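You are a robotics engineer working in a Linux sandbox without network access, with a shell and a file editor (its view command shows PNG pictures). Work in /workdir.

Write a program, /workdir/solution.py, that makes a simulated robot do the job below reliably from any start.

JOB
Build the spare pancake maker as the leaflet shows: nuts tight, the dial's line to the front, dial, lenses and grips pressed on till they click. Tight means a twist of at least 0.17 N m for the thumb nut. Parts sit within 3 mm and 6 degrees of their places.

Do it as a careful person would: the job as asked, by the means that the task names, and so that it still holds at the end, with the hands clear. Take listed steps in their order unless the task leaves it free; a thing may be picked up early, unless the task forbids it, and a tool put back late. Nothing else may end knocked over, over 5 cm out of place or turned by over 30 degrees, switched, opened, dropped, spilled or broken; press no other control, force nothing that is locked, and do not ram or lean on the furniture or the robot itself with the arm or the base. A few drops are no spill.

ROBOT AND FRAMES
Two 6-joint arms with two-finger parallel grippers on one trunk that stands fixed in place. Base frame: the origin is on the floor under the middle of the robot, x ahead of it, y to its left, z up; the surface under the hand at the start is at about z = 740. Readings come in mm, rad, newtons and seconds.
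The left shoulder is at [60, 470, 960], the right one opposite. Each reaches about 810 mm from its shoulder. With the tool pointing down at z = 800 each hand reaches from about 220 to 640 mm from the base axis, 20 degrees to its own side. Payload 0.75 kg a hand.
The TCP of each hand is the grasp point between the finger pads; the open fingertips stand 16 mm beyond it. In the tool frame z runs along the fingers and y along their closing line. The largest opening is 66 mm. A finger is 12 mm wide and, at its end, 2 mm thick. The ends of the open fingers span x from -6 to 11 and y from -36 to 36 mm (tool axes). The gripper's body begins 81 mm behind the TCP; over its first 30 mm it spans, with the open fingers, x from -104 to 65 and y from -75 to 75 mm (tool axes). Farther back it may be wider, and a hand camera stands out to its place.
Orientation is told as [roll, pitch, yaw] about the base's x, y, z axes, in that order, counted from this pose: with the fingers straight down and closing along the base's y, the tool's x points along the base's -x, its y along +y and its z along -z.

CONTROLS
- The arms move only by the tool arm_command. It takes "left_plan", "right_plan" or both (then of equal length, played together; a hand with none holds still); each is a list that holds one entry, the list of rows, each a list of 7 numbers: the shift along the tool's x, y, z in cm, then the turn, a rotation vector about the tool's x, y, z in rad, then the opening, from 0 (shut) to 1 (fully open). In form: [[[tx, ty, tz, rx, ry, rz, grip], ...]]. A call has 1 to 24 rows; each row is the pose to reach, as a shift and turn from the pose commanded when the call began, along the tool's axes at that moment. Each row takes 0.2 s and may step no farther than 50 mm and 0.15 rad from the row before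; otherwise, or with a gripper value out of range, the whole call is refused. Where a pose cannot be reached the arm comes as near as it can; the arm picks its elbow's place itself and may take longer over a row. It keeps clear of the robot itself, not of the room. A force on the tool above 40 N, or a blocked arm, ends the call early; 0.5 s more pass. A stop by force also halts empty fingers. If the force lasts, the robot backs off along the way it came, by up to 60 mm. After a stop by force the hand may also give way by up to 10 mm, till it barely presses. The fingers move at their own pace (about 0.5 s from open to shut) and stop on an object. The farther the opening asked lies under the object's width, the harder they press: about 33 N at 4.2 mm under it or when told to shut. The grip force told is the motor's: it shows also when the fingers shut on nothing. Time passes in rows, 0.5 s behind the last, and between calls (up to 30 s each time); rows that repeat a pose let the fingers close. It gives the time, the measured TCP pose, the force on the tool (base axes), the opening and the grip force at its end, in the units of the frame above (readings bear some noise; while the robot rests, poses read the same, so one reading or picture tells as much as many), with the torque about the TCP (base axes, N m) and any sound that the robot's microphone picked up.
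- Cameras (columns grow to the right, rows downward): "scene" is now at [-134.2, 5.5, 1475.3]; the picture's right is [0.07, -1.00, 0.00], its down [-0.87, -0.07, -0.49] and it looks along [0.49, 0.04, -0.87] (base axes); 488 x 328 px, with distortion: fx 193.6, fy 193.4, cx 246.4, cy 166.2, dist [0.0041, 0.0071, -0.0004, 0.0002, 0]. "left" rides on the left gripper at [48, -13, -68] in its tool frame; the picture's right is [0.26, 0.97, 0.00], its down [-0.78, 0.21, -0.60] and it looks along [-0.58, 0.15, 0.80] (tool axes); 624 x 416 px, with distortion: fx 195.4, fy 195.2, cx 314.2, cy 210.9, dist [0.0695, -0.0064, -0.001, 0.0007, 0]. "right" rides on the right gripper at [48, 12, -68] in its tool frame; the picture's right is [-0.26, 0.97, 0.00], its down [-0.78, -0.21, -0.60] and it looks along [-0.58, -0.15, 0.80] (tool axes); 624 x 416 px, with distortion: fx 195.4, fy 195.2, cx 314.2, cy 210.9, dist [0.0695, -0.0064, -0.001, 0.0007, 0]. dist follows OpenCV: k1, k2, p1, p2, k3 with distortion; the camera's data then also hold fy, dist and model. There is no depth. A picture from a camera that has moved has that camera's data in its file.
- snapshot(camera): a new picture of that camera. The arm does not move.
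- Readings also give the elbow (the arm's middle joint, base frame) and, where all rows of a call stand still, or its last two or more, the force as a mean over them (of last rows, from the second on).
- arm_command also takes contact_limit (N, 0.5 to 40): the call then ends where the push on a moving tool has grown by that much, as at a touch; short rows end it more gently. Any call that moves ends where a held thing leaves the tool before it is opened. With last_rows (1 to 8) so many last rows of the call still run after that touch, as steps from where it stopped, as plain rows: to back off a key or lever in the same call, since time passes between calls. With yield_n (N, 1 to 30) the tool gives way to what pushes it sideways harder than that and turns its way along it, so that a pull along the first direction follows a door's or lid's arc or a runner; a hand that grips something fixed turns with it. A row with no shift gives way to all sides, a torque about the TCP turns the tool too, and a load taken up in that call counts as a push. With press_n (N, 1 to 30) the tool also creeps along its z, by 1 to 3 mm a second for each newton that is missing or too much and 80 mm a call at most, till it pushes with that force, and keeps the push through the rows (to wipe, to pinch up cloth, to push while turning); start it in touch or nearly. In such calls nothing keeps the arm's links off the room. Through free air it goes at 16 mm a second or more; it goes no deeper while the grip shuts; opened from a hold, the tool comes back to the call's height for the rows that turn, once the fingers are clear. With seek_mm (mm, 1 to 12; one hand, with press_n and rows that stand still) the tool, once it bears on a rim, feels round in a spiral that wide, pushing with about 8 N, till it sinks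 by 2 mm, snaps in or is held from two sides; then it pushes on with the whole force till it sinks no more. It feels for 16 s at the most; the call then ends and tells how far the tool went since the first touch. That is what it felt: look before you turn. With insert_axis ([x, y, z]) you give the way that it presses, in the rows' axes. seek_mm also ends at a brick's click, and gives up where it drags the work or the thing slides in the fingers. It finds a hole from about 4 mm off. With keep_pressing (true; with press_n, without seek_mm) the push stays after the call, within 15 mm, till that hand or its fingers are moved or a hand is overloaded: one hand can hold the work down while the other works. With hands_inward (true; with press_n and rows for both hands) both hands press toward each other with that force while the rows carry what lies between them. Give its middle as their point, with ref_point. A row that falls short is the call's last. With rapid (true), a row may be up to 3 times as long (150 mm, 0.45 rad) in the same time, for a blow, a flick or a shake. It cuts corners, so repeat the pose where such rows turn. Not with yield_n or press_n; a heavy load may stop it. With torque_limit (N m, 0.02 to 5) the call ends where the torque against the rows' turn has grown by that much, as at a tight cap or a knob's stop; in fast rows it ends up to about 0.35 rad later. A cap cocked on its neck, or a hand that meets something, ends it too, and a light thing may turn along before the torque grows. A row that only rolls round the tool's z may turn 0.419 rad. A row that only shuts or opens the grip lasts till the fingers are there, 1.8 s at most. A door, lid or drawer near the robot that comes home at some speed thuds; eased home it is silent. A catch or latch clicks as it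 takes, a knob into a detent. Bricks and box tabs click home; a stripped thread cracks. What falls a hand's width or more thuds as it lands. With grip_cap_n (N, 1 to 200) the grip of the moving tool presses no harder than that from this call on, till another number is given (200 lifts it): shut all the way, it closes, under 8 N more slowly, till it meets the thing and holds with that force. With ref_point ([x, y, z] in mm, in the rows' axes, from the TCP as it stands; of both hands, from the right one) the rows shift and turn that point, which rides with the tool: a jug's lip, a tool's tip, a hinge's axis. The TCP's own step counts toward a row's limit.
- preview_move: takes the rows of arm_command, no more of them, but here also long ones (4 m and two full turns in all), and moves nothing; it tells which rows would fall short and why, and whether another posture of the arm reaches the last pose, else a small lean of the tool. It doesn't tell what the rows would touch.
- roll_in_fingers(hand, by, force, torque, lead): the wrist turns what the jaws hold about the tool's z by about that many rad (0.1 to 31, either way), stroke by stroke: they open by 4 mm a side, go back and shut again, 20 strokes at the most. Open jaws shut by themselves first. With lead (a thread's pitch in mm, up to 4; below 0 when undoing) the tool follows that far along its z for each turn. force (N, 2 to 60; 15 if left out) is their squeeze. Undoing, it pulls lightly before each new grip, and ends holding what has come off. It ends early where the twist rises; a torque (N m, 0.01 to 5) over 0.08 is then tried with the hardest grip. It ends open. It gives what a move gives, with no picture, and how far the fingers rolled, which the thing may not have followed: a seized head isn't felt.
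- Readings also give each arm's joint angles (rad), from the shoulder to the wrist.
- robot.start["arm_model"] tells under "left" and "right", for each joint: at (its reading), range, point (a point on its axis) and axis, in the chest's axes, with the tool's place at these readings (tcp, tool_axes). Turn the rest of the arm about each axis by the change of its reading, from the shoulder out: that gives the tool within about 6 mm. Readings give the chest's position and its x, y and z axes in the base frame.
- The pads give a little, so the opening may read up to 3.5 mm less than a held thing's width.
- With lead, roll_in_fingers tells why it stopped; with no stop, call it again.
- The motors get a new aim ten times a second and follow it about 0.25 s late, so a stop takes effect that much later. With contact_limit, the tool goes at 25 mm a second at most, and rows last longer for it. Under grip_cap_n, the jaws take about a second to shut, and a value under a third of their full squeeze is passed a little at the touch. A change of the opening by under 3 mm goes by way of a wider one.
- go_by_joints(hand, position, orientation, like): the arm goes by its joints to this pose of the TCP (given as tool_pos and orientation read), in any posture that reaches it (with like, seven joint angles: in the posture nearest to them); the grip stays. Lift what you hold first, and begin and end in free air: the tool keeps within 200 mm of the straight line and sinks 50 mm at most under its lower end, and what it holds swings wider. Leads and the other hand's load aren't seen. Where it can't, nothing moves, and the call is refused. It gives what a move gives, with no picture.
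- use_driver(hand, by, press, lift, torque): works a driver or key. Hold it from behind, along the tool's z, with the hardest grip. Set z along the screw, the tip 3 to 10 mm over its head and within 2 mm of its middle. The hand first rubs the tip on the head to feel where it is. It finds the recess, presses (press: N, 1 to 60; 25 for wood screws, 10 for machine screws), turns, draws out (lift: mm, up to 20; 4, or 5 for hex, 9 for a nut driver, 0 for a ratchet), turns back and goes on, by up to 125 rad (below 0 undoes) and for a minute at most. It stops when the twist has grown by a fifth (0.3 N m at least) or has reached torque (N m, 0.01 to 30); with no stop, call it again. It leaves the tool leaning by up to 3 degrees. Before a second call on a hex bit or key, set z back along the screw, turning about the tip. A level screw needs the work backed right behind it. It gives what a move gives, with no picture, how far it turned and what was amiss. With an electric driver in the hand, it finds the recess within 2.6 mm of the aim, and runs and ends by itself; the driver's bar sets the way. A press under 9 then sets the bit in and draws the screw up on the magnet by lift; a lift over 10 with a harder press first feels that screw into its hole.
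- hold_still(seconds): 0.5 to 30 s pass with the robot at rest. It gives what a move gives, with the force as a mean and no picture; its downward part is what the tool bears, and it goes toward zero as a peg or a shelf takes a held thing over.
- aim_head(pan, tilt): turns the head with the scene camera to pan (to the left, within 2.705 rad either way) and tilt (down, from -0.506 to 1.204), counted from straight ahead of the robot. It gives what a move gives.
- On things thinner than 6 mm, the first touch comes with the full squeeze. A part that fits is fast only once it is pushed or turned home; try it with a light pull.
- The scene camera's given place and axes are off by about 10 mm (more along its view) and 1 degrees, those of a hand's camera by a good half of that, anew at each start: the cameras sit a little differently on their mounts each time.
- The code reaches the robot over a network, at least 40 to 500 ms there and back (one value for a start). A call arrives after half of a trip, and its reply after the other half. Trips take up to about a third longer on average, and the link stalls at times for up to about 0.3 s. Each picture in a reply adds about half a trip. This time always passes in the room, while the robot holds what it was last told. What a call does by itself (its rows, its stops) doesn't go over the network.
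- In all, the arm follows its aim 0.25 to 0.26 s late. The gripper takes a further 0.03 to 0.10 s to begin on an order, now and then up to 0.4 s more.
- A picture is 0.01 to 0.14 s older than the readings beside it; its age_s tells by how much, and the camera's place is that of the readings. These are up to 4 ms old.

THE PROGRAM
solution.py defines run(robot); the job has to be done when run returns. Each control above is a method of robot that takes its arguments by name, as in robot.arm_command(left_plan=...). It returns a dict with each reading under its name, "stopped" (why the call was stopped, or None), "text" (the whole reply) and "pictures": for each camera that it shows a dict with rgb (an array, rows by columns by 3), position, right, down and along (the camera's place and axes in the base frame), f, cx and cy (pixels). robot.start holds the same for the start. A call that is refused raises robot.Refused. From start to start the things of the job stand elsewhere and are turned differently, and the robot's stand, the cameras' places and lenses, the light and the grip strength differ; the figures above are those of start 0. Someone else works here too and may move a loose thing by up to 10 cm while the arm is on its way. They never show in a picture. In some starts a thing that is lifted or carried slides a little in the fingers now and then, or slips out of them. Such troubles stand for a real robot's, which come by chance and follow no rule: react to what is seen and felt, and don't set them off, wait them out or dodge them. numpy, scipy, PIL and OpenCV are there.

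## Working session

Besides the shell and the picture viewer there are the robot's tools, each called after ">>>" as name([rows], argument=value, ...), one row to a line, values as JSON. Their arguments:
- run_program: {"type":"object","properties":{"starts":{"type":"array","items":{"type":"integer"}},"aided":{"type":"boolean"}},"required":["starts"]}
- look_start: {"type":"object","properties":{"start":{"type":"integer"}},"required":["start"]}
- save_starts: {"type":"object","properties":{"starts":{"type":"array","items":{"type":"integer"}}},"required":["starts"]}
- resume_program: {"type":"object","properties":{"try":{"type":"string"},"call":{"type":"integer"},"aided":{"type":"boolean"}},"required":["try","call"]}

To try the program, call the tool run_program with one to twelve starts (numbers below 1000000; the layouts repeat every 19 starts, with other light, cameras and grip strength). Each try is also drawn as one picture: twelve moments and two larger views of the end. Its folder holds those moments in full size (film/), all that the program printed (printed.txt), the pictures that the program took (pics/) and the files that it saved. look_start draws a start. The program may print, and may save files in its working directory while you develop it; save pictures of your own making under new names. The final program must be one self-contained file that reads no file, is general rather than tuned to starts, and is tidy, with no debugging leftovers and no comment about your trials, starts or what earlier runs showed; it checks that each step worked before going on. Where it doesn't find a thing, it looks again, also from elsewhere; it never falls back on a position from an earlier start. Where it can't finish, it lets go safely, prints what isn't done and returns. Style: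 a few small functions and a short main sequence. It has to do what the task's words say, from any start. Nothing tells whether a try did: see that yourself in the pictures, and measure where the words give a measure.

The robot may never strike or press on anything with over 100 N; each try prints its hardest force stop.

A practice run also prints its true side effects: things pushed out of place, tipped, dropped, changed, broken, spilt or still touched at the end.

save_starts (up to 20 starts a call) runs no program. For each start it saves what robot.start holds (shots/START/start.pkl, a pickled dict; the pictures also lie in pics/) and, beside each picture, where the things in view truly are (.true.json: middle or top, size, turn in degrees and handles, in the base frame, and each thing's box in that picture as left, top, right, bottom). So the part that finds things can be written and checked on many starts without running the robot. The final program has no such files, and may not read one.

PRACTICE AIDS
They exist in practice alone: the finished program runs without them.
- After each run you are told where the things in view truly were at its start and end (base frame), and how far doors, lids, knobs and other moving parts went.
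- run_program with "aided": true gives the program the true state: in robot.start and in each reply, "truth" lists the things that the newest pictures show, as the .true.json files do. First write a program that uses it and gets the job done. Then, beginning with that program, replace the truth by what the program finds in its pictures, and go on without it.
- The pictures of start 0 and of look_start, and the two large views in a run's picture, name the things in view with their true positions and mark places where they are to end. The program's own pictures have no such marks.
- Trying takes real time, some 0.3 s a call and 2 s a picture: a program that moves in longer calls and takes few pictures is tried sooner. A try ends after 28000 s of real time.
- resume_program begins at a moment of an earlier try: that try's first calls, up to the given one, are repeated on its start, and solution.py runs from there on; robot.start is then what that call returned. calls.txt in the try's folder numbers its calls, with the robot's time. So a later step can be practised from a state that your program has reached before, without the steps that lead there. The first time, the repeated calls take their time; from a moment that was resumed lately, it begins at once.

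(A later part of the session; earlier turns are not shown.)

```bash
cd /workdir; cat src/i_plan.py
```

```text
# ---------------------------------------------------------------- the leaflet, and how each part is held

@dataclass(eq=False)
class Step:
    """A part goes to a seat in the housing's frame. It may catch at the gates, which are heights over the seat."""
    kind: str
    seat: np.ndarray
    gates: tuple
    base: str = "housing"
    finish: str = "rest"


LEAFLET = [
    Step("fuse", upright(FUSE, PANEL, 10), (4.8,)),
    Step("thermostat", upright(0, PANEL, 10), (4.8,)),
    Step("cover", upright(0, PANEL, 10), (14, 4.8)),
    Step("green lens", upright(LAMP, PANEL, 38), (8,), "cover", "click"),
    Step("red lens", upright(-LAMP, PANEL, 38), (8,), "cover", "click"),
    Step("dial", upright(0, PANEL, 39), (11,), "thermostat", "click"),
    Step("shield", upright(0, 0, 10), (20.5,)),
    *[Step("insulator", upright(*at, 12.7), (18,)) for at in PINS],
    Step("element", upright(0, 0, 30.6), (9,), finish="lay"),
    Step("plate", upright(0, 0, 42), (15,)),
    *[Step("nut", upright(*at, 53), (4,), finish="screw") for at in STUDS],
    *[Step("grip", upright(*at, 47), (26,), "plate", "click") for at in PEGS],
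]


@dataclass
class Hold:
    """The part's width between the fingers, the height of the pinch, the spots as (x, y, degrees of the closing line),
    how many turns of the part look alike, how far the hand may well lean, and the part's weight in N."""
    width: float
    height: float
    spots: list
    symmetry: int
    lean: float = 0.5
    weight: float = 0.0


ALL_ROUND = [(0, 0, degrees) for degrees in range(0, 180, 15)]
HOLDS = {
    "housing": Hold(4.5, 32, [(*polar(93, degrees), degrees)
                              for degrees in (*range(-60, 21, 20), *range(70, 201, 26))], 1),
    "fuse": Hold(14, 13.5, [(0, 0, 0)], 2),
    "thermostat": Hold(34, 15.5, [(0, 0, 0)], 1),
    "cover": Hold(54, 24, [(43 * s, 0, 90) for s in SIDES], 1),
    "green lens": Hold(16, 10.5, ALL_ROUND, 24),
    "red lens": Hold(16, 10.5, ALL_ROUND, 24),
    "dial": Hold(28, 11, ALL_ROUND, 1),
    "shield": Hold(26, 14, ALL_ROUND, 3),
    "insulator": Hold(34, 11.5, ALL_ROUND, 24),
    "element": Hold(7.8, 4, [(*polar(58, degrees), degrees) for degrees in (5, 30, 150, 175)], 1),
    "plate": Hold(12, 17, [(*at, degrees) for at in PEGS for _, _, degrees in ALL_ROUND], 2, lean=0.65, weight=4.1),
    "nut": Hold(24, 13, ALL_ROUND, 24),
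    "grip": Hold(26, 18, ALL_ROUND, 24),
}


# ---------------------------------------------------------------- choosing grasps and places

HARD = 9.0
HAND_CORNERS = np.array([(x, y, -81) for x in (-104, 65) for y in (-75, 75)] + [(0, y, 16) for y in (-36, 36)])
BODY_CORNER = np.array([190, 830])


@functools.cache
def relief(kind):
    """Points on a part as it looks from above."""
    eye = 1e5 * UP
    spots = np.array([(x, y, 0) for x in np.arange(-130, 131, 2.0) for y in np.arange(-160, 131, 2.0)])
    depth = first_hit([(MODELS[kind], np.eye(4))], eye, spots - eye)[0]
    return eye + (spots - eye)[np.isfinite(depth)] * depth[np.isfinite(depth), None]


@functools.cache
def height_of(kind):
    return relief(kind)[:, 2].max()


@functools.cache
def radius_of(kind):
    return norm(relief(kind)[:, :2]).max()


def surfaces(parts):
    return np.vstack([carry(part.frame(), relief(part.kind)) for part in parts])


def under(bench, part):
    """The biggest of the bigger parts that cover the place of a part, if any."""
    for big in sorted(bench.parts, key=lambda big: -radius_of(big.kind)):
        if radius_of(big.kind) > radius_of(part.kind) and norm(surfaces([big])[:, :2] - part.frame()[:2, 3]).min() < 5:
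            return big


@functools.cache
def hand_points(opening):
    """Points on the outside of the fingers and under the gripper's body and camera."""
    finger = [(x + along * (16 - z) / 50, out * (2 + 0.36 * (16 - z)), z)
              for z in (16, 12, 8, 3, -3, -10, -20, -34, -50, -65)
              for x, along, out in ((-5, -18, 0.3), (1, -2, 1), (7, 10, 1), (7, 10, 0))]
    body = [(x, y, -81) for x in np.linspace(-104, 65, 9) for y in np.linspace(-75, 75, 8)]
    camera = [(x, y, -62) for x in (45, 70) for y in (-30, 0, 30)]
    return np.vstack([on_finger(finger, side, opening) for side in SIDES] + [body, camera])


@functools.cache
def grasps(kind):
    """The tool poses, in the part's frame, at which it can be held."""
    hold, leans = HOLDS[kind], np.arange(-7, 8) * 0.12
    return np.array([pose((x, y, hold.height), about_z(math.radians(degrees + flip)) @ about_y(lean) @ DOWN)
                     for (x, y, degrees), flip, lean in itertools.product(hold.spots, (-90, 90), leans)]) @ pose(-PINCH)


def turns(count):
    return np.array([upright(0, 0, 0, 2 * math.pi * k / count) for k in range(count)])


def strain(bench, tools):
    """For both hands, the cost of working at tool poses: near the robot's own body or the joints' limits, leaning,
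    seeing from aslant, or just where something has gone wrong before."""
    clearance = (carry_all(tools, HAND_CORNERS)[..., [0, 2]] - BODY_CORNER).max(-1).min(-1)
    common, costs = (np.maximum(20 - clearance, 0) / 8) ** 2 + 3 * np.arccos(np.clip(-tools[..., 2, 2], -1, 1)), []
    for hand in bench.hands:
        joints = hand.posture(tools)
        slack = np.maximum(np.minimum(joints - LOWEST, HIGHEST - joints) - 0.05, 1e-9)
        sight = (tools[..., 2, :3] * hand.mount.value[:3, 2]).sum(-1)
        bad_luck = sum(np.exp(-(((tools - mishap)[..., :2, :] / (0.5, 0.5, 0.3, 30)) ** 2).sum((-1, -2)))
                       for mishap in hand.mishaps)
        costs.append(common + (0.06 / slack).sum(-1) + (1 + sight) + 1.5 * bad_luck)
    return np.array(costs)


def awkwardness(bench, tools, hold, spare, things):
    """The strain, and the cost of leaning too far and of coming close to the points of other things."""
    costs = strain(bench, tools)
    usable, opening = costs.min(0) < 2 * HARD, min(hold.width + spare, FULL_OPENING)
    points = carry_all(tools[usable], hand_points(opening))
    gaps = np.minimum(cKDTree(things).query(points, distance_upper_bound=12)[0], points[..., 2] - TABLE + 6)
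    costs[:, usable] += 6 / np.maximum(gaps.min(1, initial=12) - 1, 1e-9) - 0.5
    return np.where(usable, costs + HARD * (-tools[:, 2, 2] < math.cos(hold.lean + 0.03)), np.inf)


def pick_costs(bench, part):
    """Hands x grasps."""
    others = [other for other in bench.parts if other is not part]
    return awkwardness(bench, part.frame() @ grasps(part.kind), HOLDS[part.kind], 14, surfaces(others))


def seat_costs(bench, step, site):
    """Hands x grasps x turns of the seat, with the housing at that site and built up to that step.
    At the hot plate's rim, the fingers should not hide the housing from the camera."""
    hold, earlier = HOLDS[step.kind], LEAFLET[:LEAFLET.index(step)]
    things = [carry(site @ done.seat, relief(done.kind)) for done in earlier] + [carry(site, relief("housing"))]
    things += [surfaces([part]) for part in bench.parts if part.kind in ("rest", "plate", "shield") and not part.carrier
               and part.kind != step.kind]
    tools = site @ step.seat @ turns(hold.symmetry) @ grasps(step.kind)[:, None]
    distinct, index = np.unique(tools.reshape(-1, 4, 4).round(3) + 0.0, axis=0, return_inverse=True)
    costs = awkwardness(bench, distinct, hold, 6, np.vstack(things))
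    if step.kind in ("nut", "grip"):
        costs += 1.5 * np.minimum(distinct[:, :3, 0] @ unit(site[:3, :2] @ -step.seat[:2, 3]), 0) ** 2
    return costs[:, index.reshape(tools.shape[:2])]


@dataclass
class Plan:
    """A hand takes a part to a goal. First the blockers must leave the area, which is given as discs (x, y, radius)."""
    cost: float
    part: Part
    hand: Hand
    grasp: np.ndarray
    goal: np.ndarray
    blockers: tuple = ()
    area: np.ndarray = None


def best_plan(bench, part, goals, costs):
    """The cheapest entry of the costs, which are hands x grasps x goals."""
    hand, grasp, goal = np.unravel_index(costs.argmin(), costs.shape)
    return Plan(costs.min(), part, bench.hands[hand], grasps(part.kind)[grasp], goals[goal])


def direct_plan(bench, part, step, onward):
    """The best way to take a part straight to its seat, given the costs there. The goal is in the housing's frame."""
    goals = step.seat @ turns(HOLDS[part.kind].symmetry)
    return best_plan(bench, part, goals, pick_costs(bench, part)[..., None] + onward)


def screw_plan(bench, nut):
    """The best way to hold a nut for turning it, which is from straight above."""
    costs = np.where(grasps("nut")[:, 2, 2] < -0.999, pick_costs(bench, nut), np.inf)
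    return best_plan(bench, nut, [None], costs[..., None])


def pair_plans(bench, part, step, start, costs):
    """The best way to carry the hot plate by both pegs from a pose to its seat, given the costs at both ends
    (hands x grasps x turns of the seat): a plan for each hand. Each camera should have a lug in view."""
    holds, goals, options = grasps(part.kind), step.seat @ turns(2), []
    ends = np.sign(holds[:, 0, 3])
    lugs = (holds[:, :3, 0] * (ends[:, None] * (*STUDS[1], 0) - holds[:, :3, 3])).sum(1)
    costs = costs + 1.5 * ((lugs < 15) | (lugs > 58))[:, None]
    for goal in range(2):
        useful = costs[..., goal].min(0) < 4 * HARD
        way = pose(50 * UP) @ between(start, bench.named("housing").frame() @ goals[goal], 10)[1:-1, None] @ holds[useful]
        costs[:, useful, goal] += strain(bench, way).max(1) / 4
    for end, goal in itertools.product(SIDES, range(2)):
        allowed = [(np.arange(2) == hand)[:, None] & (ends == end * side) for hand, side in enumerate(SIDES)]
        options.append([best_plan(bench, part, goals[goal:], np.where(own, costs[..., goal], np.inf)[..., None])
                        for own in allowed])
    return min(options, key=lambda plans: sum(plan.cost for plan in plans))


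def movable(part):
    return radius_of(part.kind) < 65 and not part.step


def set_down_spots(bench, part, keep_clear):
    """Places where a part could stand: on the table, and on the hot plate once that is in."""
    grid = np.array([(x, y, TABLE) for x in range(240, 620, 25) for y in range(-500, 501, 25)], float)
    margin, plate = radius_of(part.kind), bench.named("plate")
    staying = [other for other in bench.parts if not movable(other) and other is not part]
    room = cKDTree(surfaces(staying)[:, :2]).query(grid[:, :2])[0]
    for disc in keep_clear:
        room = np.minimum(room, norm(grid[:, :2] - disc[:2]) - disc[2])
    spots = grid[(room > margin + 35) & (bench.inside_table(grid) > margin + 15)]
    on_plate = [(x, y, 5) for x in range(-50, 51, 25) for y in range(-50, 51, 25) if abs(x * y) < 2000]
    return np.vstack([spots, carry(plate.frame(), on_plate)]) if plate.step else spots


def relay_plan(bench, part, onward, keep_clear=()):
    """The best way to set a part down somewhere else, given the costs (hands x grasps) of going on from there.
    Small parts may have to make room for it, unless it is itself making room."""
    spots, reach = set_down_spots(bench, part, keep_clear), radius_of(part.kind)
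    if not len(spots):
        raise Trouble(f"there is no room to set the {part.kind} down")
    others = [other for other in bench.parts if movable(other) and other is not part]
    blocked = np.array([[norm(other.frame()[:2, 3] - spot[:2]) < reach + radius_of(other.kind) + 35 for other in others]
                        for spot in spots], bool)
    taking, plans = pick_costs(bench, part)[..., None], []
    for spot, blockers in zip(spots, blocked):
        goals = pose(spot) @ turns(8)
        there = strain(bench, goals @ grasps(part.kind)[:, None])
        later = np.minimum((there + onward[..., None]).min((0, 1)), (1 if len(keep_clear) else 4) * HARD)
        trouble = norm(spot - part.frame()[:3, 3]) / 300 + blockers.sum() * (1e3 if len(keep_clear) else 3)
        plans.append(best_plan(bench, part, goals, taking + there + later + trouble))
        plans[-1].blockers, plans[-1].area = list(itertools.compress(others, blockers)), [(*spot[:2], reach)]
    return min(plans, key=lambda plan: plan.cost)


# ---------------------------------------------------------------- dragging the big parts to where the arms reach them

FOOTPRINTS = {
    "housing": np.array([(0, 0, 96), *[(x, y, 25) for x in (-35, 0, 35) for y in (-100, -137)],
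                         *[(*at, 15) for at in STUDS]]),
    "plate": np.array([(0, 0, 96), *[(*at, 20) for at in PEGS], *[(*at, 15) for at in STUDS]]),
}
FRICTION_SPREADS = {"housing": (-20j, 85), "plate": (0j, 80)}


def pivots(kind):
    return np.unique(np.array(HOLDS[kind].spots) * (1, 1, 0), axis=0)


def covered(kind, frames):
    """The discs (x, y, radius) that a part covers at many poses."""
    centres = carry_all(frames, FOOTPRINTS[kind] * (1, 1, 0))[..., :2]
    return np.concatenate([centres, 0 * centres[..., :1] + FOOTPRINTS[kind][:, 2:]], -1)


def trails(bench, part, pivot):
    """The ways (ways x stages of poses) in which a part trails over the table when dragged by the pivot along arcs."""
    first, (centre, spread) = complex(*carry(part.frame(), pivot)[:2]), FRICTION_SPREADS[part.kind]
    ends, bulges = np.array(list(itertools.product([complex(x, y) - first for x in range(220, 620, 20)
                                                    for y in range(-380, 381, 20)], (-0.5j, 0, 0.5j)))).T
    shares, lever = np.linspace(0, 1, 9), centre - complex(*pivot[:2])
    paths = first + ends[:, None] * shares * (1 + bulges[:, None] * (1 - shares))
    yaws = np.full(paths.shape, yaw_of(part.frame()))
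    for k, shift in enumerate(np.diff(paths).T):
        moment = (shift * np.conj(lever * np.exp(1j * yaws[:, k]))).imag
        yaws[:, k + 1] = yaws[:, k] - moment / (abs(lever) ** 2 + spread ** 2)
    ways = np.tile(upright(0, 0), (*paths.shape, 1, 1))
    ways[..., :3, :3] = Rotation.from_rotvec(yaws.reshape(-1, 1) * UP).as_matrix().reshape(*paths.shape, 3, 3)
    ways[..., 0, 3], ways[..., 1, 3] = paths.real, paths.imag
    ways = ways @ pose(-pivot)
    discs = covered(part.kind, ways[:, ::4])
    margins = (bench.inside_table(discs) - discs[..., 2]).min(2)
    return ways[margins.min(1) >= np.minimum(margins[:, 0], -5)]


def in_the_way(outline, discs):
    """For each way: whether it comes nearer to a part's outline than is safe, and than it is now."""
    gaps = (outline.query(discs[..., :2])[0] - discs[..., 2]).min(-1)
    return gaps.min(-1) < np.minimum(20, gaps[..., 0] - 3)


def stretch_costs(frames, points, easy=45):
    """Hands x frames x points: how hard it is to reach points of many frames."""
    places = carry_all(frames, points)[..., :2]
    distance = norm(places - np.array(list(SHOULDERS.values()))[:, None, None, :2])
    return (np.maximum(distance - 530, 0) / easy) ** 2 + (np.maximum(280 - places[..., 0], 0) / 25) ** 2


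def pair_costs(frames):
    """How hard it is to hold the hot plate by both pegs, at many poses."""
    left, right = stretch_costs(frames, pivots("plate"), 60)
    return (left + right[:, ::-1]).min(1)


def pickup_costs(bench, sites):
    """How hard it is at best to lift the hot plate from beside the housing, with the housing at each of the sites."""
    plate = bench.named("plate")
    ends = np.vstack([trails(bench, plate, pivot)[:, -1] for pivot in pivots("plate")] + [[plate.frame()]])
    costs = pair_costs(ends) + 9 * np.maximum(-ends[:, 1, 3] * np.sign(plate.frame()[1, 3]), 0)
    ends, costs = ends[costs < 12][::3], costs[costs < 12][::3]
    room = np.ones((len(sites), len(ends)), bool)
    for own, other in itertools.product(covered("housing", sites).swapaxes(0, 1),
                                        covered("plate", ends).swapaxes(0, 1)[:3]):
        room &= cdist(own[:, :2], other[:, :2]) > own[0, 2] + other[0, 2] + 25
    return np.where(room, costs, 20).min(1)


def site_costs(bench, steps, sites):
    """How hard the remaining steps would be with the housing at each of the sites."""
    total = pair_costs(sites) + pickup_costs(bench, sites)
    for step in [step for step in steps if step.kind != "plate"]:
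        spots = carry(step.seat, pivots(step.kind))
        sources = np.array([part.frame() for part in bench.loose(step.kind)])
        fetching = stretch_costs(sources, np.zeros((1, 3))).min((1, 2))
        handing_over = (fetching > max(fetching.min(), 6)) * (2 if step.kind in ("nut", "grip") else 6)
        total += (stretch_costs(sites, spots).min(-1) + handing_over[:, None]).min(0)
        if step.finish == "screw":
            total += stretch_costs(sites, spots, 20).min((0, 2))
    return total


def drag_plan(bench, part, end_costs, closer_cost=lambda end: 0):
    """The best way to drag a part, given rough costs of ending at many poses and a closer one for a single pose.
    The plan's goal is the whole way."""
    options = [(pivot, way) for pivot in pivots(part.kind) for way in trails(bench, part, pivot)]
    ways, taking, plans = np.array([way for _, way in options]), pick_costs(bench, part), []
    costs = end_costs(ways[:, -1]) + norm(np.diff(ways[..., :2, :], axis=1) * (400, 0, 0, 1)).sum((1, 2)) / 200
    order = np.argsort(costs)[:3000]
    others = [other for other in bench.parts if other is not part and not other.step]
    blocked = np.array([in_the_way(cKDTree(surfaces([other])[:, :2]), covered(part.kind, ways[order]))
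                        for other in others])
    costs = costs[order] + [1.5 if movable(other) else 1e3 for other in others] @ blocked
    for k in np.argsort(costs)[:600]:
        pivot, way = options[order[k]]
        there = norm(grasps(part.kind)[:, :2, 3] - pivot[:2]) < 15
        holding = np.full(taking.shape, np.inf)
        holding[:, there] = taking[:, there] + strain(bench, way[1:, None] @ grasps(part.kind)[there]).max(1)
        plans.append(best_plan(bench, part, [way], holding[..., None] / 2 + costs[k] + closer_cost(way[-1])))
        plans[-1].blockers = list(itertools.compress(others, blocked[:, k]))
        plans[-1].area = covered(part.kind, way).reshape(-1, 3)
    return min(plans, key=lambda plan: plan.cost)


def plate_drag_plan(bench, plate, step, onward):
    """The best way to drag the hot plate to where both hands can take it to its seat."""
    def carrying(start):
        costs = strain(bench, start @ grasps(plate.kind))[..., None] + onward
        return min(max(plan.cost for plan in pair_plans(bench, plate, step, start, costs)), 2 * HARD) ** 2 / 4
    return drag_plan(bench, plate, lambda ends: 2 * pair_costs(ends), carrying)
```

```bash
cd /workdir; cat src/j_find.py src/m_main.py src/c_parts.py
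```

```text
# ---------------------------------------------------------------- finding the parts by their colours

CELL = 2.5
FLOOR = np.stack(np.meshgrid(np.arange(150, 800, CELL), np.arange(-700, 700, CELL), TABLE, indexing="ij"), -1)[:, :, 0]
LARGEST_FIRST = ["housing", "plate", "shield", "element", "cover", "thermostat", "insulator", "grip", "dial", "fuse",
                 "nut", "red lens", "green lens"]


def tones(rgb):
    """Brightness, red against blue, and green against both."""
    red, green, blue = np.moveaxis(np.log(np.asarray(rgb, np.float32) + 8), -1, 0)
    return np.stack([(red + green + blue) / 3, red - blue, green - (red + blue) / 2], -1)


def contrast(seen):
    return np.nan_to_num((seen - tones(BLUE)) / (0.4, 0.15, 0.15)).astype(np.float32)


def likeness(seen, colours):
    wanted = tones(np.nan_to_num(colours, nan=180))
    vivid = norm(wanted[..., 1:] - tones(BLUE)[1:])[..., None]
    return np.exp(-0.5 * (((seen - wanted) / ((0.45, 0.07, 0.06) + vivid * (0, 0.22, 0.2))) ** 2).sum(-1))


class Sight:
    """A hand's last picture in tones, corrected so that the table has its own, to be read at points in the room."""

    def __init__(self, hand):
        self.hand, self.view, self.image = hand, hand.view, tones(hand.view.rgb)
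        if hand.cast is None:
            seen = self.at(FLOOR[50:-50:3, 100:-100:3]).reshape(-1, 3)
            seen = seen[seen[:, 1] <= np.nanmedian(seen[:, 1])]
            hand.cast = np.median(seen, 0) - tones(BLUE)
        self.image -= hand.cast

    def at(self, points):
        """The tones where the points show; not a number where they do not."""
        points = carry(inverse(self.hand.camera()), points)
        seen = self.view.colours(self.view.project(points), self.image)
        return np.where(self.view.shows(points)[..., None], seen, np.nan)

    def candidates(self, kind, level):
        """Places at that height over the table that show about the right patch of colour, the best first."""
        colour, height, kernel = patch_of(kind)
        places = FLOOR + UP * level
        score = cv2.filter2D(np.nan_to_num(likeness(self.at(places + UP * height), colour)), -1, kernel)
        peaks = (score >= cv2.dilate(score, np.ones((len(kernel) // 2,) * 2))) & (score > 0.2)
        return places[peaks][np.argsort(-score[peaks])]

    def best_pose(self, kind, frame, slack, count, company=()):
        """Draws a part, with the (kind, pose in its frame) in its company, turned in so many ways, and shifts each
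        drawing over the picture by up to slack cells. Returns how much contrast the best one explains, and its pose."""
        eye, cell = self.hand.camera()[:3, 3], (radius_of(kind) + height_of(kind) / 2 + 6) / 28
        span = np.arange(-28 - slack, 29 + slack) * cell
        points = np.stack(np.meshgrid(span, span, height_of(kind) / 2, indexing="ij"), -1)[:, :, 0] + frame[:3, 3]
        seen, rays = contrast(self.at(points)), points[slack:slack + 57, slack:slack + 57].reshape(-1, 3) - eye
        blur, results = norm(frame[:3, 3] - eye) / self.view.focal[0] / cell, []
        for turned in frame @ turns(count)[:max(count // HOLDS[kind].symmetry, 1)]:
            bodies = [(MODELS[kind], turned)] + [(MODELS[name], turned @ place) for name, place in company]
            colour = np.nan_to_num(first_hit(bodies, eye, rays)[1], nan=180).reshape(57, 57, 3)
            drawn = contrast(tones(cv2.GaussianBlur(colour, (0, 0), blur)))
            gains = 2 * cv2.matchTemplate(seen, drawn, cv2.TM_CCORR) - (drawn ** 2).sum()
            x, y = np.unravel_index(gains.argmax(), gains.shape)
            near = cv2.dilate(norm(drawn), np.ones((9, 9))) > 0.5
            share = gains.max() / ((seen[x:x + 57, y:y + 57][near] ** 2).sum() + 1)
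            results.append((gains.max(), share, shifted(turned, (cell * (x - slack), cell * (y - slack), 0))))
        return max(results, key=lambda result: result[0])[1:]

    def shows(self, kind, frame):
        """The share of a part that would show, if it is near enough to be made out."""
        points = carry(inverse(self.hand.camera()) @ frame, relief(kind)[::3])
        return self.view.shows(points).mean() * (norm(points.mean(0)) < 400 + 2.5 * radius_of(kind))

    def bare_table(self):
        """Points on the table where nothing stands."""
        blue = (likeness(self.at(FLOOR), BLUE) > 0.5) & (norm(FLOOR - self.hand.camera()[:3, 3]) < 500)
        return FLOOR[cv2.morphologyEx(blue.astype(np.uint8), cv2.MORPH_OPEN, np.ones((9, 9))) > 0]


def company_of(bench, part):
    return [(other.kind, other.place.value) for other in bench.parts if other.carrier is part]


@functools.cache
def patch_of(kind):
    """A part's main colour, how high that lies, and a filter that answers to it however the part is turned."""
    points = relief(kind)
    colours = np.nan_to_num(first_hit([(MODELS[kind], np.eye(4))], 1e5 * UP, points - 1e5 * UP)[1], nan=180)
    colour = np.median(colours, 0)
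    points = points[(colours == colour).all(1)]
    rings = np.arange(0, 1.1 * np.percentile(norm(points[:, :2]), 80) + 14, CELL)
    share = np.minimum(np.histogram(norm(points[:, :2]), rings)[0] * 4 / (math.pi * np.diff(rings ** 2)), 1)
    radius = np.hypot(*np.meshgrid(*[np.r_[-rings[:0:-1], rings]] * 2))
    kernel = np.interp(radius, rings[1:] - CELL / 2, share)
    centred = (kernel - kernel[radius <= rings[-1]].mean()) * (radius <= rings[-1])
    return colour, np.median(points[:, 2]), centred / (centred * kernel).sum()


def missing(bench):
    wanted = Counter(["housing"] + [step.kind for step in LEAFLET])
    return wanted - Counter(part.kind for part in bench.parts if not part.lost)


def orient(bench, sight, part):
    """Checks how a part is turned, which its edges alone do not settle."""
    angle = yaw_of(sight.best_pose(part.kind, part.frame(), 0, 48, company_of(bench, part))[1]) - yaw_of(part.frame())
    if abs(wrap(angle, 2 * math.pi / HOLDS[part.kind].symmetry)) > 0.14:
        before = bench.match(sight.hand, part)[1].quality
        bench.spin(part, angle)
        if bench.match(sight.hand, part)[1].quality < before:
            bench.spin(part, -angle)
        bench.see(sight.hand, part)


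def confirm(bench, hand, part, frame):
    """Takes a part to be at a pose where its colours show. Returns whether its edges show there too."""
    bench.hand_over(part, None, frame, (100, 100, 0.3, 0.002, 0.002, 0.1))
    prediction = bench.predict(hand, part)
    line_of_sight = unit(inverse(prediction[0])[:3, 3])
    across = (np.eye(3) - np.outer(line_of_sight, line_of_sight)) / (2 + radius_of(part.kind) / 15) ** 2
    bench.belief.learn(prediction, Fit(prediction[0], np.pad(across, (0, 3)), 0.0))
    return bench.see(hand, part, 5)


def adopt(bench, sight, kind, frame, company):
    """Takes on a new part if it can be confirmed."""
    part = bench.add(kind, frame, np.zeros(6))
    for name, place in company:
        bench.add(name, place, np.zeros(6)).carrier = part
    if not under(bench, part) and confirm(bench, sight.hand, part, frame):
        orient(bench, sight, part)
    else:
        bench.forget(part)


def discover(bench, sight, kind, level=0.0, company=()):
    """Looks for parts of a kind where the known parts do not explain the picture."""
    eye, found = sight.hand.camera()[:3, 3], []

    def explained(place):
        rays = place + [(*polar(radius_of(kind) / 2, angle), patch_of(kind)[1]) for angle in range(0, 360, 45)] - eye
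        known = [(MODELS[part.kind], part.frame()) for part in bench.parts if (part.kind, kind) != ("rest", "element")]
        return (first_hit(known, eye, rays)[2] > 0).mean() > 0.3
    for place in sight.candidates(kind, level):
        if len(found) < 5 and sight.shows(kind, pose(place)) > 0.6 and not explained(place):
            found.append(sight.best_pose(kind, pose(place), 8, 24, company))
    for score, frame in sorted(found, key=lambda pair: -pair[0]):
        if score > 0.3 and missing(bench)[kind] and sight.shows(kind, frame) > 0.85 and not explained(frame[:3, 3]):
            adopt(bench, sight, kind, frame, company)


def discover_element(bench, sight, kind):
    """The element lies on its rest at first. Once it has left that, it may also lie on the table."""
    level, taken = height_of("rest"), bench.loose("rest")
    discover(bench, sight, kind, level, [] if taken else [("rest", pose(-UP * level))])
    if taken and missing(bench)[kind]:
        discover(bench, sight, kind)


def find_again(bench, sight, housing):
    """Looks for the housing, with all that is built into it, round where it was."""
    before = housing.frame()
    score, frame = sight.best_pose("housing", before, 16, 48, company_of(bench, housing))
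    if score > 0.3 and sight.shows("housing", frame) > 0.6 and not confirm(bench, sight.hand, housing, frame):
        bench.hand_over(housing, None, before, 20 * SHOVE)


def scan(bench, hand):
    """Matches the known parts to the hand's last picture, and looks in it for those that are missing.
    What was taken for a small part on the table, but belongs to a big one, is forgotten."""
    sight = Sight(hand)
    for kind in LARGEST_FIRST:
        for part in bench.loose(kind):
            if part.lost:
                find_again(bench, sight, part)
            elif sight.shows(kind, part.frame()) > 0.5:
                bench.see(hand, part, 4, 40)
    for kind in LARGEST_FIRST * (not any(part.lost for part in bench.parts)):
        for part in bench.loose(kind):
            if not part.carrier and under(bench, part):
                bench.forget(part)
        if missing(bench)[kind]:
            (discover_element if kind == "element" else discover)(bench, sight, kind)
    return sight


# ---------------------------------------------------------------- the job

LOOKOUTS = [(375, 90, 1140, -0.26, 0.2), (490, 330, 1050, -0.26, 0.17), (330, 150, 1010, -0.26, 0.1),
            (330, 380, 1000, -0.1, 0.1), (450, 270, 960, -1.9, 0), (430, 250, 960, 1.3, 0)]
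MORE_LOOKOUTS = [(450, 100, 980, -0.26, 0.2), (560, 400, 980, 0.3, 0.2), (400, 80, 940, -1.5, 0), (420, 480, 960, 1.3, 0),
                 (540, 250, 950, -1.3, 0), (280, 60, 930, -0.3, 0), (400, 300, 930, -2.7, 0)]
ATTEMPTS = 10


def lookouts(bench, places):
    """Each hand with its poses for looking round. The places are (x, y, z, yaw, lean) for the left hand."""
    return [(hand, hand_pose(hand.side, (x, side * y, z), side * yaw) @ pose(rotation=about_y(-lean)))
            for hand, side in zip(bench.hands, (1, -1)) for x, y, z, yaw, lean in places]


def look_from(bench, hand, tool):
    hand.grip = 1.0
    travel(bench, hand, tool)
    hand.look()
    bench.see_fingers(hand)
    return scan(bench, hand)


def survey(bench):
    """Finds the parts and the table's outline, and learns how wrong the arms' readings are."""
    for hand in bench.hands:
        hand.jump(hand.posture(parking(hand)))
    bare = np.vstack([look_from(bench, *lookout).bare_table() for lookout in lookouts(bench, LOOKOUTS)])
    bench.table_edges = ConvexHull(np.vstack([bare[bare[:, 0] < 600], surfaces(bench.parts)])[:, :2]).equations
    for part in bench.parts:
        bench.loosen(part, 1.5 * (part.carrier is None))


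def search(bench):
    """Looks for what is lost or missing, first from where its last known place shows best."""
    lost = [part for part in bench.parts if part.lost]
    near = lost[0].frame()[:3, 3] if lost else np.array([450, 0, TABLE])
    for part in lost:
        if part.kind != "housing":
            bench.leave_rest(part)
            bench.forget(part)

    def remoteness(lookout):
        place = carry(inverse(lookout[1] @ lookout[0].mount.value), near)
        return norm(place) * (3 - 2 * unit(place)[2])
    for lookout in sorted(lookouts(bench, LOOKOUTS + MORE_LOOKOUTS), key=remoteness):
        if missing(bench):
            look_from(bench, *lookout)
    if missing(bench):
        raise Trouble("not found: " + ", ".join(missing(bench)))


def clear_for(bench, plan):
    """Moves the parts that are in a plan's way, each to where it can be taken from later."""
    site = plan.goal[-1] if plan.part.kind == "housing" else bench.named("housing").frame()
    for part in plan.blockers:
        step = [step for step in LEAFLET if step.kind == part.kind][::-1][bench.loose(part.kind)[::-1].index(part)]
        relay(bench, relay_plan(bench, part, seat_costs(bench, step, site).min(2), plan.area))
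    return plan


def better_site(bench, steps):
    """A plan for moving the housing if that is needed now. The hot plate will cover the wall that it is moved by."""
    housing = bench.named("housing")

    def needs(site):
        if steps[0].kind == "plate":
            return site_costs(bench, steps, site[None])[0] / 2
        return seat_costs(bench, steps[0], site).min()
    laden = any(part.carrier is housing and not part.step for part in bench.parts)
    if bench.loose("plate") and not laden and needs(housing.frame()) > 2.6:
        plan = drag_plan(bench, housing, lambda sites: site_costs(bench, steps, sites))
        if needs(housing.frame()) > needs(plan.goal[-1]) + 1.2:
            return plan


def advance(bench, steps):
    """Does what the first of the steps needs next. After some attempts, a more awkward way will do."""
    step, parts = steps[0], bench.loose(steps[0].kind)
    if bench.built_in(step):
        return screw_down(bench, bench.built_in(step))
    move = better_site(bench, steps)
    if move:
        return drag(bench, clear_for(bench, move))
    onward = seat_costs(bench, step, bench.named("housing").frame())
    if step.kind == "plate":
        plans = pair_plans(bench, parts[0], step, parts[0].frame(), pick_costs(bench, parts[0])[..., None] + onward)
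    else:
        plans = [min((direct_plan(bench, part, step, onward) for part in parts), key=lambda plan: plan.cost)]
    if max(plan.cost for plan in plans) < HARD + 2 * max(bench.attempts[step] - 3, 0):
        fit_part(bench, plans, step)
    elif step.kind == "plate":
        drag(bench, clear_for(bench, plate_drag_plan(bench, parts[0], step, onward)))
    else:
        plans = [relay_plan(bench, part, onward.min(2)) for part in parts]
        relay(bench, clear_for(bench, min(plans, key=lambda plan: plan.cost)))


def has_fallen(bench, part):
    """A part that has slipped out where it was lifted, or over its seat, is expected there. Any other is lost."""
    here, site = part.frame(), bench.named("housing").frame()
    places = [part.home] + [site @ step.seat for step in to_do(bench) if step.kind == part.kind]
    levels = [place[2, 3] for place in places if norm(place[:2, 3] - here[:2, 3]) < 15]
    fallen = upright(*here[:2, 3], max(levels, default=TABLE), yaw_of(here))
    bench.hand_over(part, under(bench, part), fallen, (3, 3, 2, 0.02, 0.02, 0.05))
    part.lost = not (levels and part.carrier)


def free_hands(bench):
    """Puts back what a failed step has left in the hands, and opens them."""
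    for part in [part for part in bench.parts if isinstance(part.carrier, Holder)]:
        holder = part.carrier
        holder.relax()
        empty = [hand for hand in holder.hands if hand.opening < 2]
        for hand in empty:
            hand.weight, hand.grip = 0.0, 0.6
        if len(empty) < len(holder.hands):
            holder.rise(25)
            put_down(bench, holder, part.home)
        else:
            has_fallen(bench, part)
            holder.held = None
    for hand in bench.hands:
        if hand.grip == 0:
            let_go(hand, max(hand.opening, 20) + 8)


def to_do(bench):
    return [step for step in LEAFLET
            if not bench.built_in(step) or step.finish == "screw" and not bench.built_in(step).tight]


def work(bench):
    """Gets the hands free and the parts known, and goes on with the leaflet."""
    if bench.table_edges is None:
        survey(bench)
    free_hands(bench)
    search(bench)
    advance(bench, to_do(bench))


def withdraw(bench):
    free_hands(bench)
    for hand in bench.hands:
        park(hand)


def succeeds(action, bench):
    try:
        action(bench)
    except (Trouble, bench.robot.Refused, ValueError, LookupError) as trouble:
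        print("Setback:", trouble)
        for hand in bench.hands:
            hand.mishaps.append(hand.frame())
        return False
    return True


def run(robot):
    bench = Bench(robot)
    while to_do(bench) and bench.attempts[to_do(bench)[0]] < ATTEMPTS:
        bench.attempts[to_do(bench)[0]] += 1
        succeeds(work, bench)
    any(succeeds(withdraw, bench) for _ in range(3))
    left = [step.kind for step in to_do(bench)]
    print("Not done: " + ", ".join(left) if left else "The pancake maker is built.")


# ---------------------------------------------------------------- the parts; x to the right, y to the back, z up

BLUE, CREAM, WHITE, BLACK, DARK = (118, 135, 154), (205, 202, 187), (220, 219, 215), (45, 45, 45), (66, 64, 63)
YELLOW, BROWN, TEAL, RED, GREEN = (200, 167, 62), (111, 85, 70), (69, 125, 130), (182, 57, 53), (56, 154, 81)
DIM_CREAM, DIM_BLUE, METAL = (168, 165, 152), (75, 86, 98), (np.nan,) * 3
SIDES = (-1, 1)
PINS = [polar(45, angle) for angle in (90, 210, 330)]
STUDS = [polar(108, angle) for angle in (225, 45)]
PEGS = [(-113.4, 0), (113.4, 0)]
PANEL, FUSE, LAMP = -126.0, -34.0, 36.0

WEDGE = [(5.95, 0, 16), (-3.85, -0.4, 15), (-29.65, 6.6, -57), (16.05, 21.5, -34)]
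KNUCKLE = [(x, y, z) for y in (3, 24)
           for x, z in ((16, -34), (23.5, -43), (27.5, -54), (26, -66), (-27, -57), (-27, -85))]


def on_finger(points, side, opening):
    return (np.array(points) + (0, opening / 2, 0)) * (1, side, 1)


def ear(degrees, outline):
    corners = [(radius, -half) for radius, half in outline] + [(radius, half) for radius, half in outline[::-1]]
    return Prism(DARK, np.array(corners) @ turn((0, 0, math.radians(degrees)))[:2, :2].T, 0, 4.8)


def element_path():
    half = [(11, -75), (11, -63), (18.2, -54.9)] + [polar(57.8, angle) for angle in np.linspace(-66.4, 90, 12)]
    return half + [(-x, y) for x, y in half[-2::-1]]


MODELS = {
    "fingers": [Blade(BLACK, on_finger(WEDGE, s, 65.9), ((0, 1), (1, 2), (0, 3))) for s in SIDES],
    "housing": [Round(CREAM, 95.1, 4, 42.1, bore=91), Round(DIM_CREAM, 91, 4, 10),
                box(CREAM, 114.4, 79, 8, 10, (0, -119.3)),
                *frame_of_bars(CREAM, 107.1, 54.8, 3.25, 10, 14.9, (0, PANEL)),
                *frame_of_bars(BLACK, 35.25, 25.2, 3, 10, 14.8, (0, PANEL)),
                *frame_of_bars(BLACK, 15.25, 27.2, 3, 10, 14.8, (FUSE, PANEL)),
                *[Round(CREAM, 14.5, 3.2, 42.1, at) for at in STUDS], *[Round(METAL, 2.9, 42.1, 57, at) for at in STUDS],
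                *[Round(METAL, 3.4, 10, 30.7, at) for at in PINS],
                box(CREAM, 41.2, 11.7, 10, 31, (0, -81.9)), box(CREAM, 6.2, 11.7, 31, 40.1, (0, -81.9)),
                *[box(YELLOW, 8, 11.7, 31, 31, (11 * s, -81.9)) for s in SIDES]],
    "fuse": [box(YELLOW, 13.45, 25, 0.2, 16), *[box(METAL, 8.2, 4.2, 16, 16.1, (0, 8 * s)) for s in SIDES]],
    "thermostat": [box(BROWN, 33.4, 22.4, -0.4, 20.3), box(WHITE, 30.35, 5.4, 20.3, 20.3, (0, -8.4)),
                   Round(METAL, 2.7, 20.3, 38.8), *[box(YELLOW, 5.8, 6.6, 13.3, 14.3, (9 * s, 15.2)) for s in SIDES]],
    "cover": [box(TEAL, 105.7, 53.6, 0, 28), Round(BLACK, 4.65, 28, 28),
              *[Round(colour, radius, 28, top, (LAMP * s, 0)) for s, colour in zip(SIDES, (RED, GREEN))
                for radius, top in ((11, 28), (3.4, 37.8))],
              *[Round(WHITE, radius, 28, 28, polar(20.55, angle))
                for angle, radius in ((270, 1), (200, 1.5), (130, 2), (60, 2.5))]],
    "green lens": [Round(GREEN, 7.75, 0.3, 14, smooth=True)],
    "red lens": [Round(RED, 7.75, 0.3, 14, smooth=True)],
    "dial": [*cap(BLACK, 14.5, 14.9, 1.95), box(WHITE, 3.45, 13.1, 16.15, 16.15, (0, -7.25))],
    "shield": [Round(METAL, 72.3, 0, 11.3, bore=70.6), Round(METAL, 70.6, 0, 2.3), Round(METAL, 12.75, 2.3, 24),
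               *[Round(DIM_BLUE, 4.3, 2.3, 2.3, at) for at in PINS]],
    "insulator": [Round(WHITE, 17, 0, 17.8), Round(WHITE, 7.5, 17.8, 27), Round(BLACK, 3.9, 27, 27)],
    "element": [Rod(DARK, 3.9, element_path(), 4), *[Rod(YELLOW, 3.9, [(11 * s, -75), (11 * s, -87)], 4) for s in SIDES]],
    "plate": [Round(DARK, 95, 0, 9, bore=92), Round(DARK, 92, 0, 5),
              *[ear(angle, ((90, 18.5), (122, 11.8), (125.7, 5))) for angle in (0, 180)],
              *[ear(angle, ((90, 16.6), (116, 11), (121, 4.9))) for angle in (45, 225)],
              *[Round(METAL, 5.35, 4.8, 31, at) for at in PEGS], *[Round(METAL, 4.2, 4.8, 4.8, at) for at in STUDS]],
    "nut": [Round(METAL, 12.15, 4.6, 15.1), Round(BLACK, 3.15, 15.1, 15.1)],
    "grip": cap(TEAL, 13, 34, 4),
    "rest": [box(METAL, 76, 128, 0, 3), *[box(METAL, 7, 128, 3, 20, (34.5 * s, 0)) for s in SIDES]],
}
```

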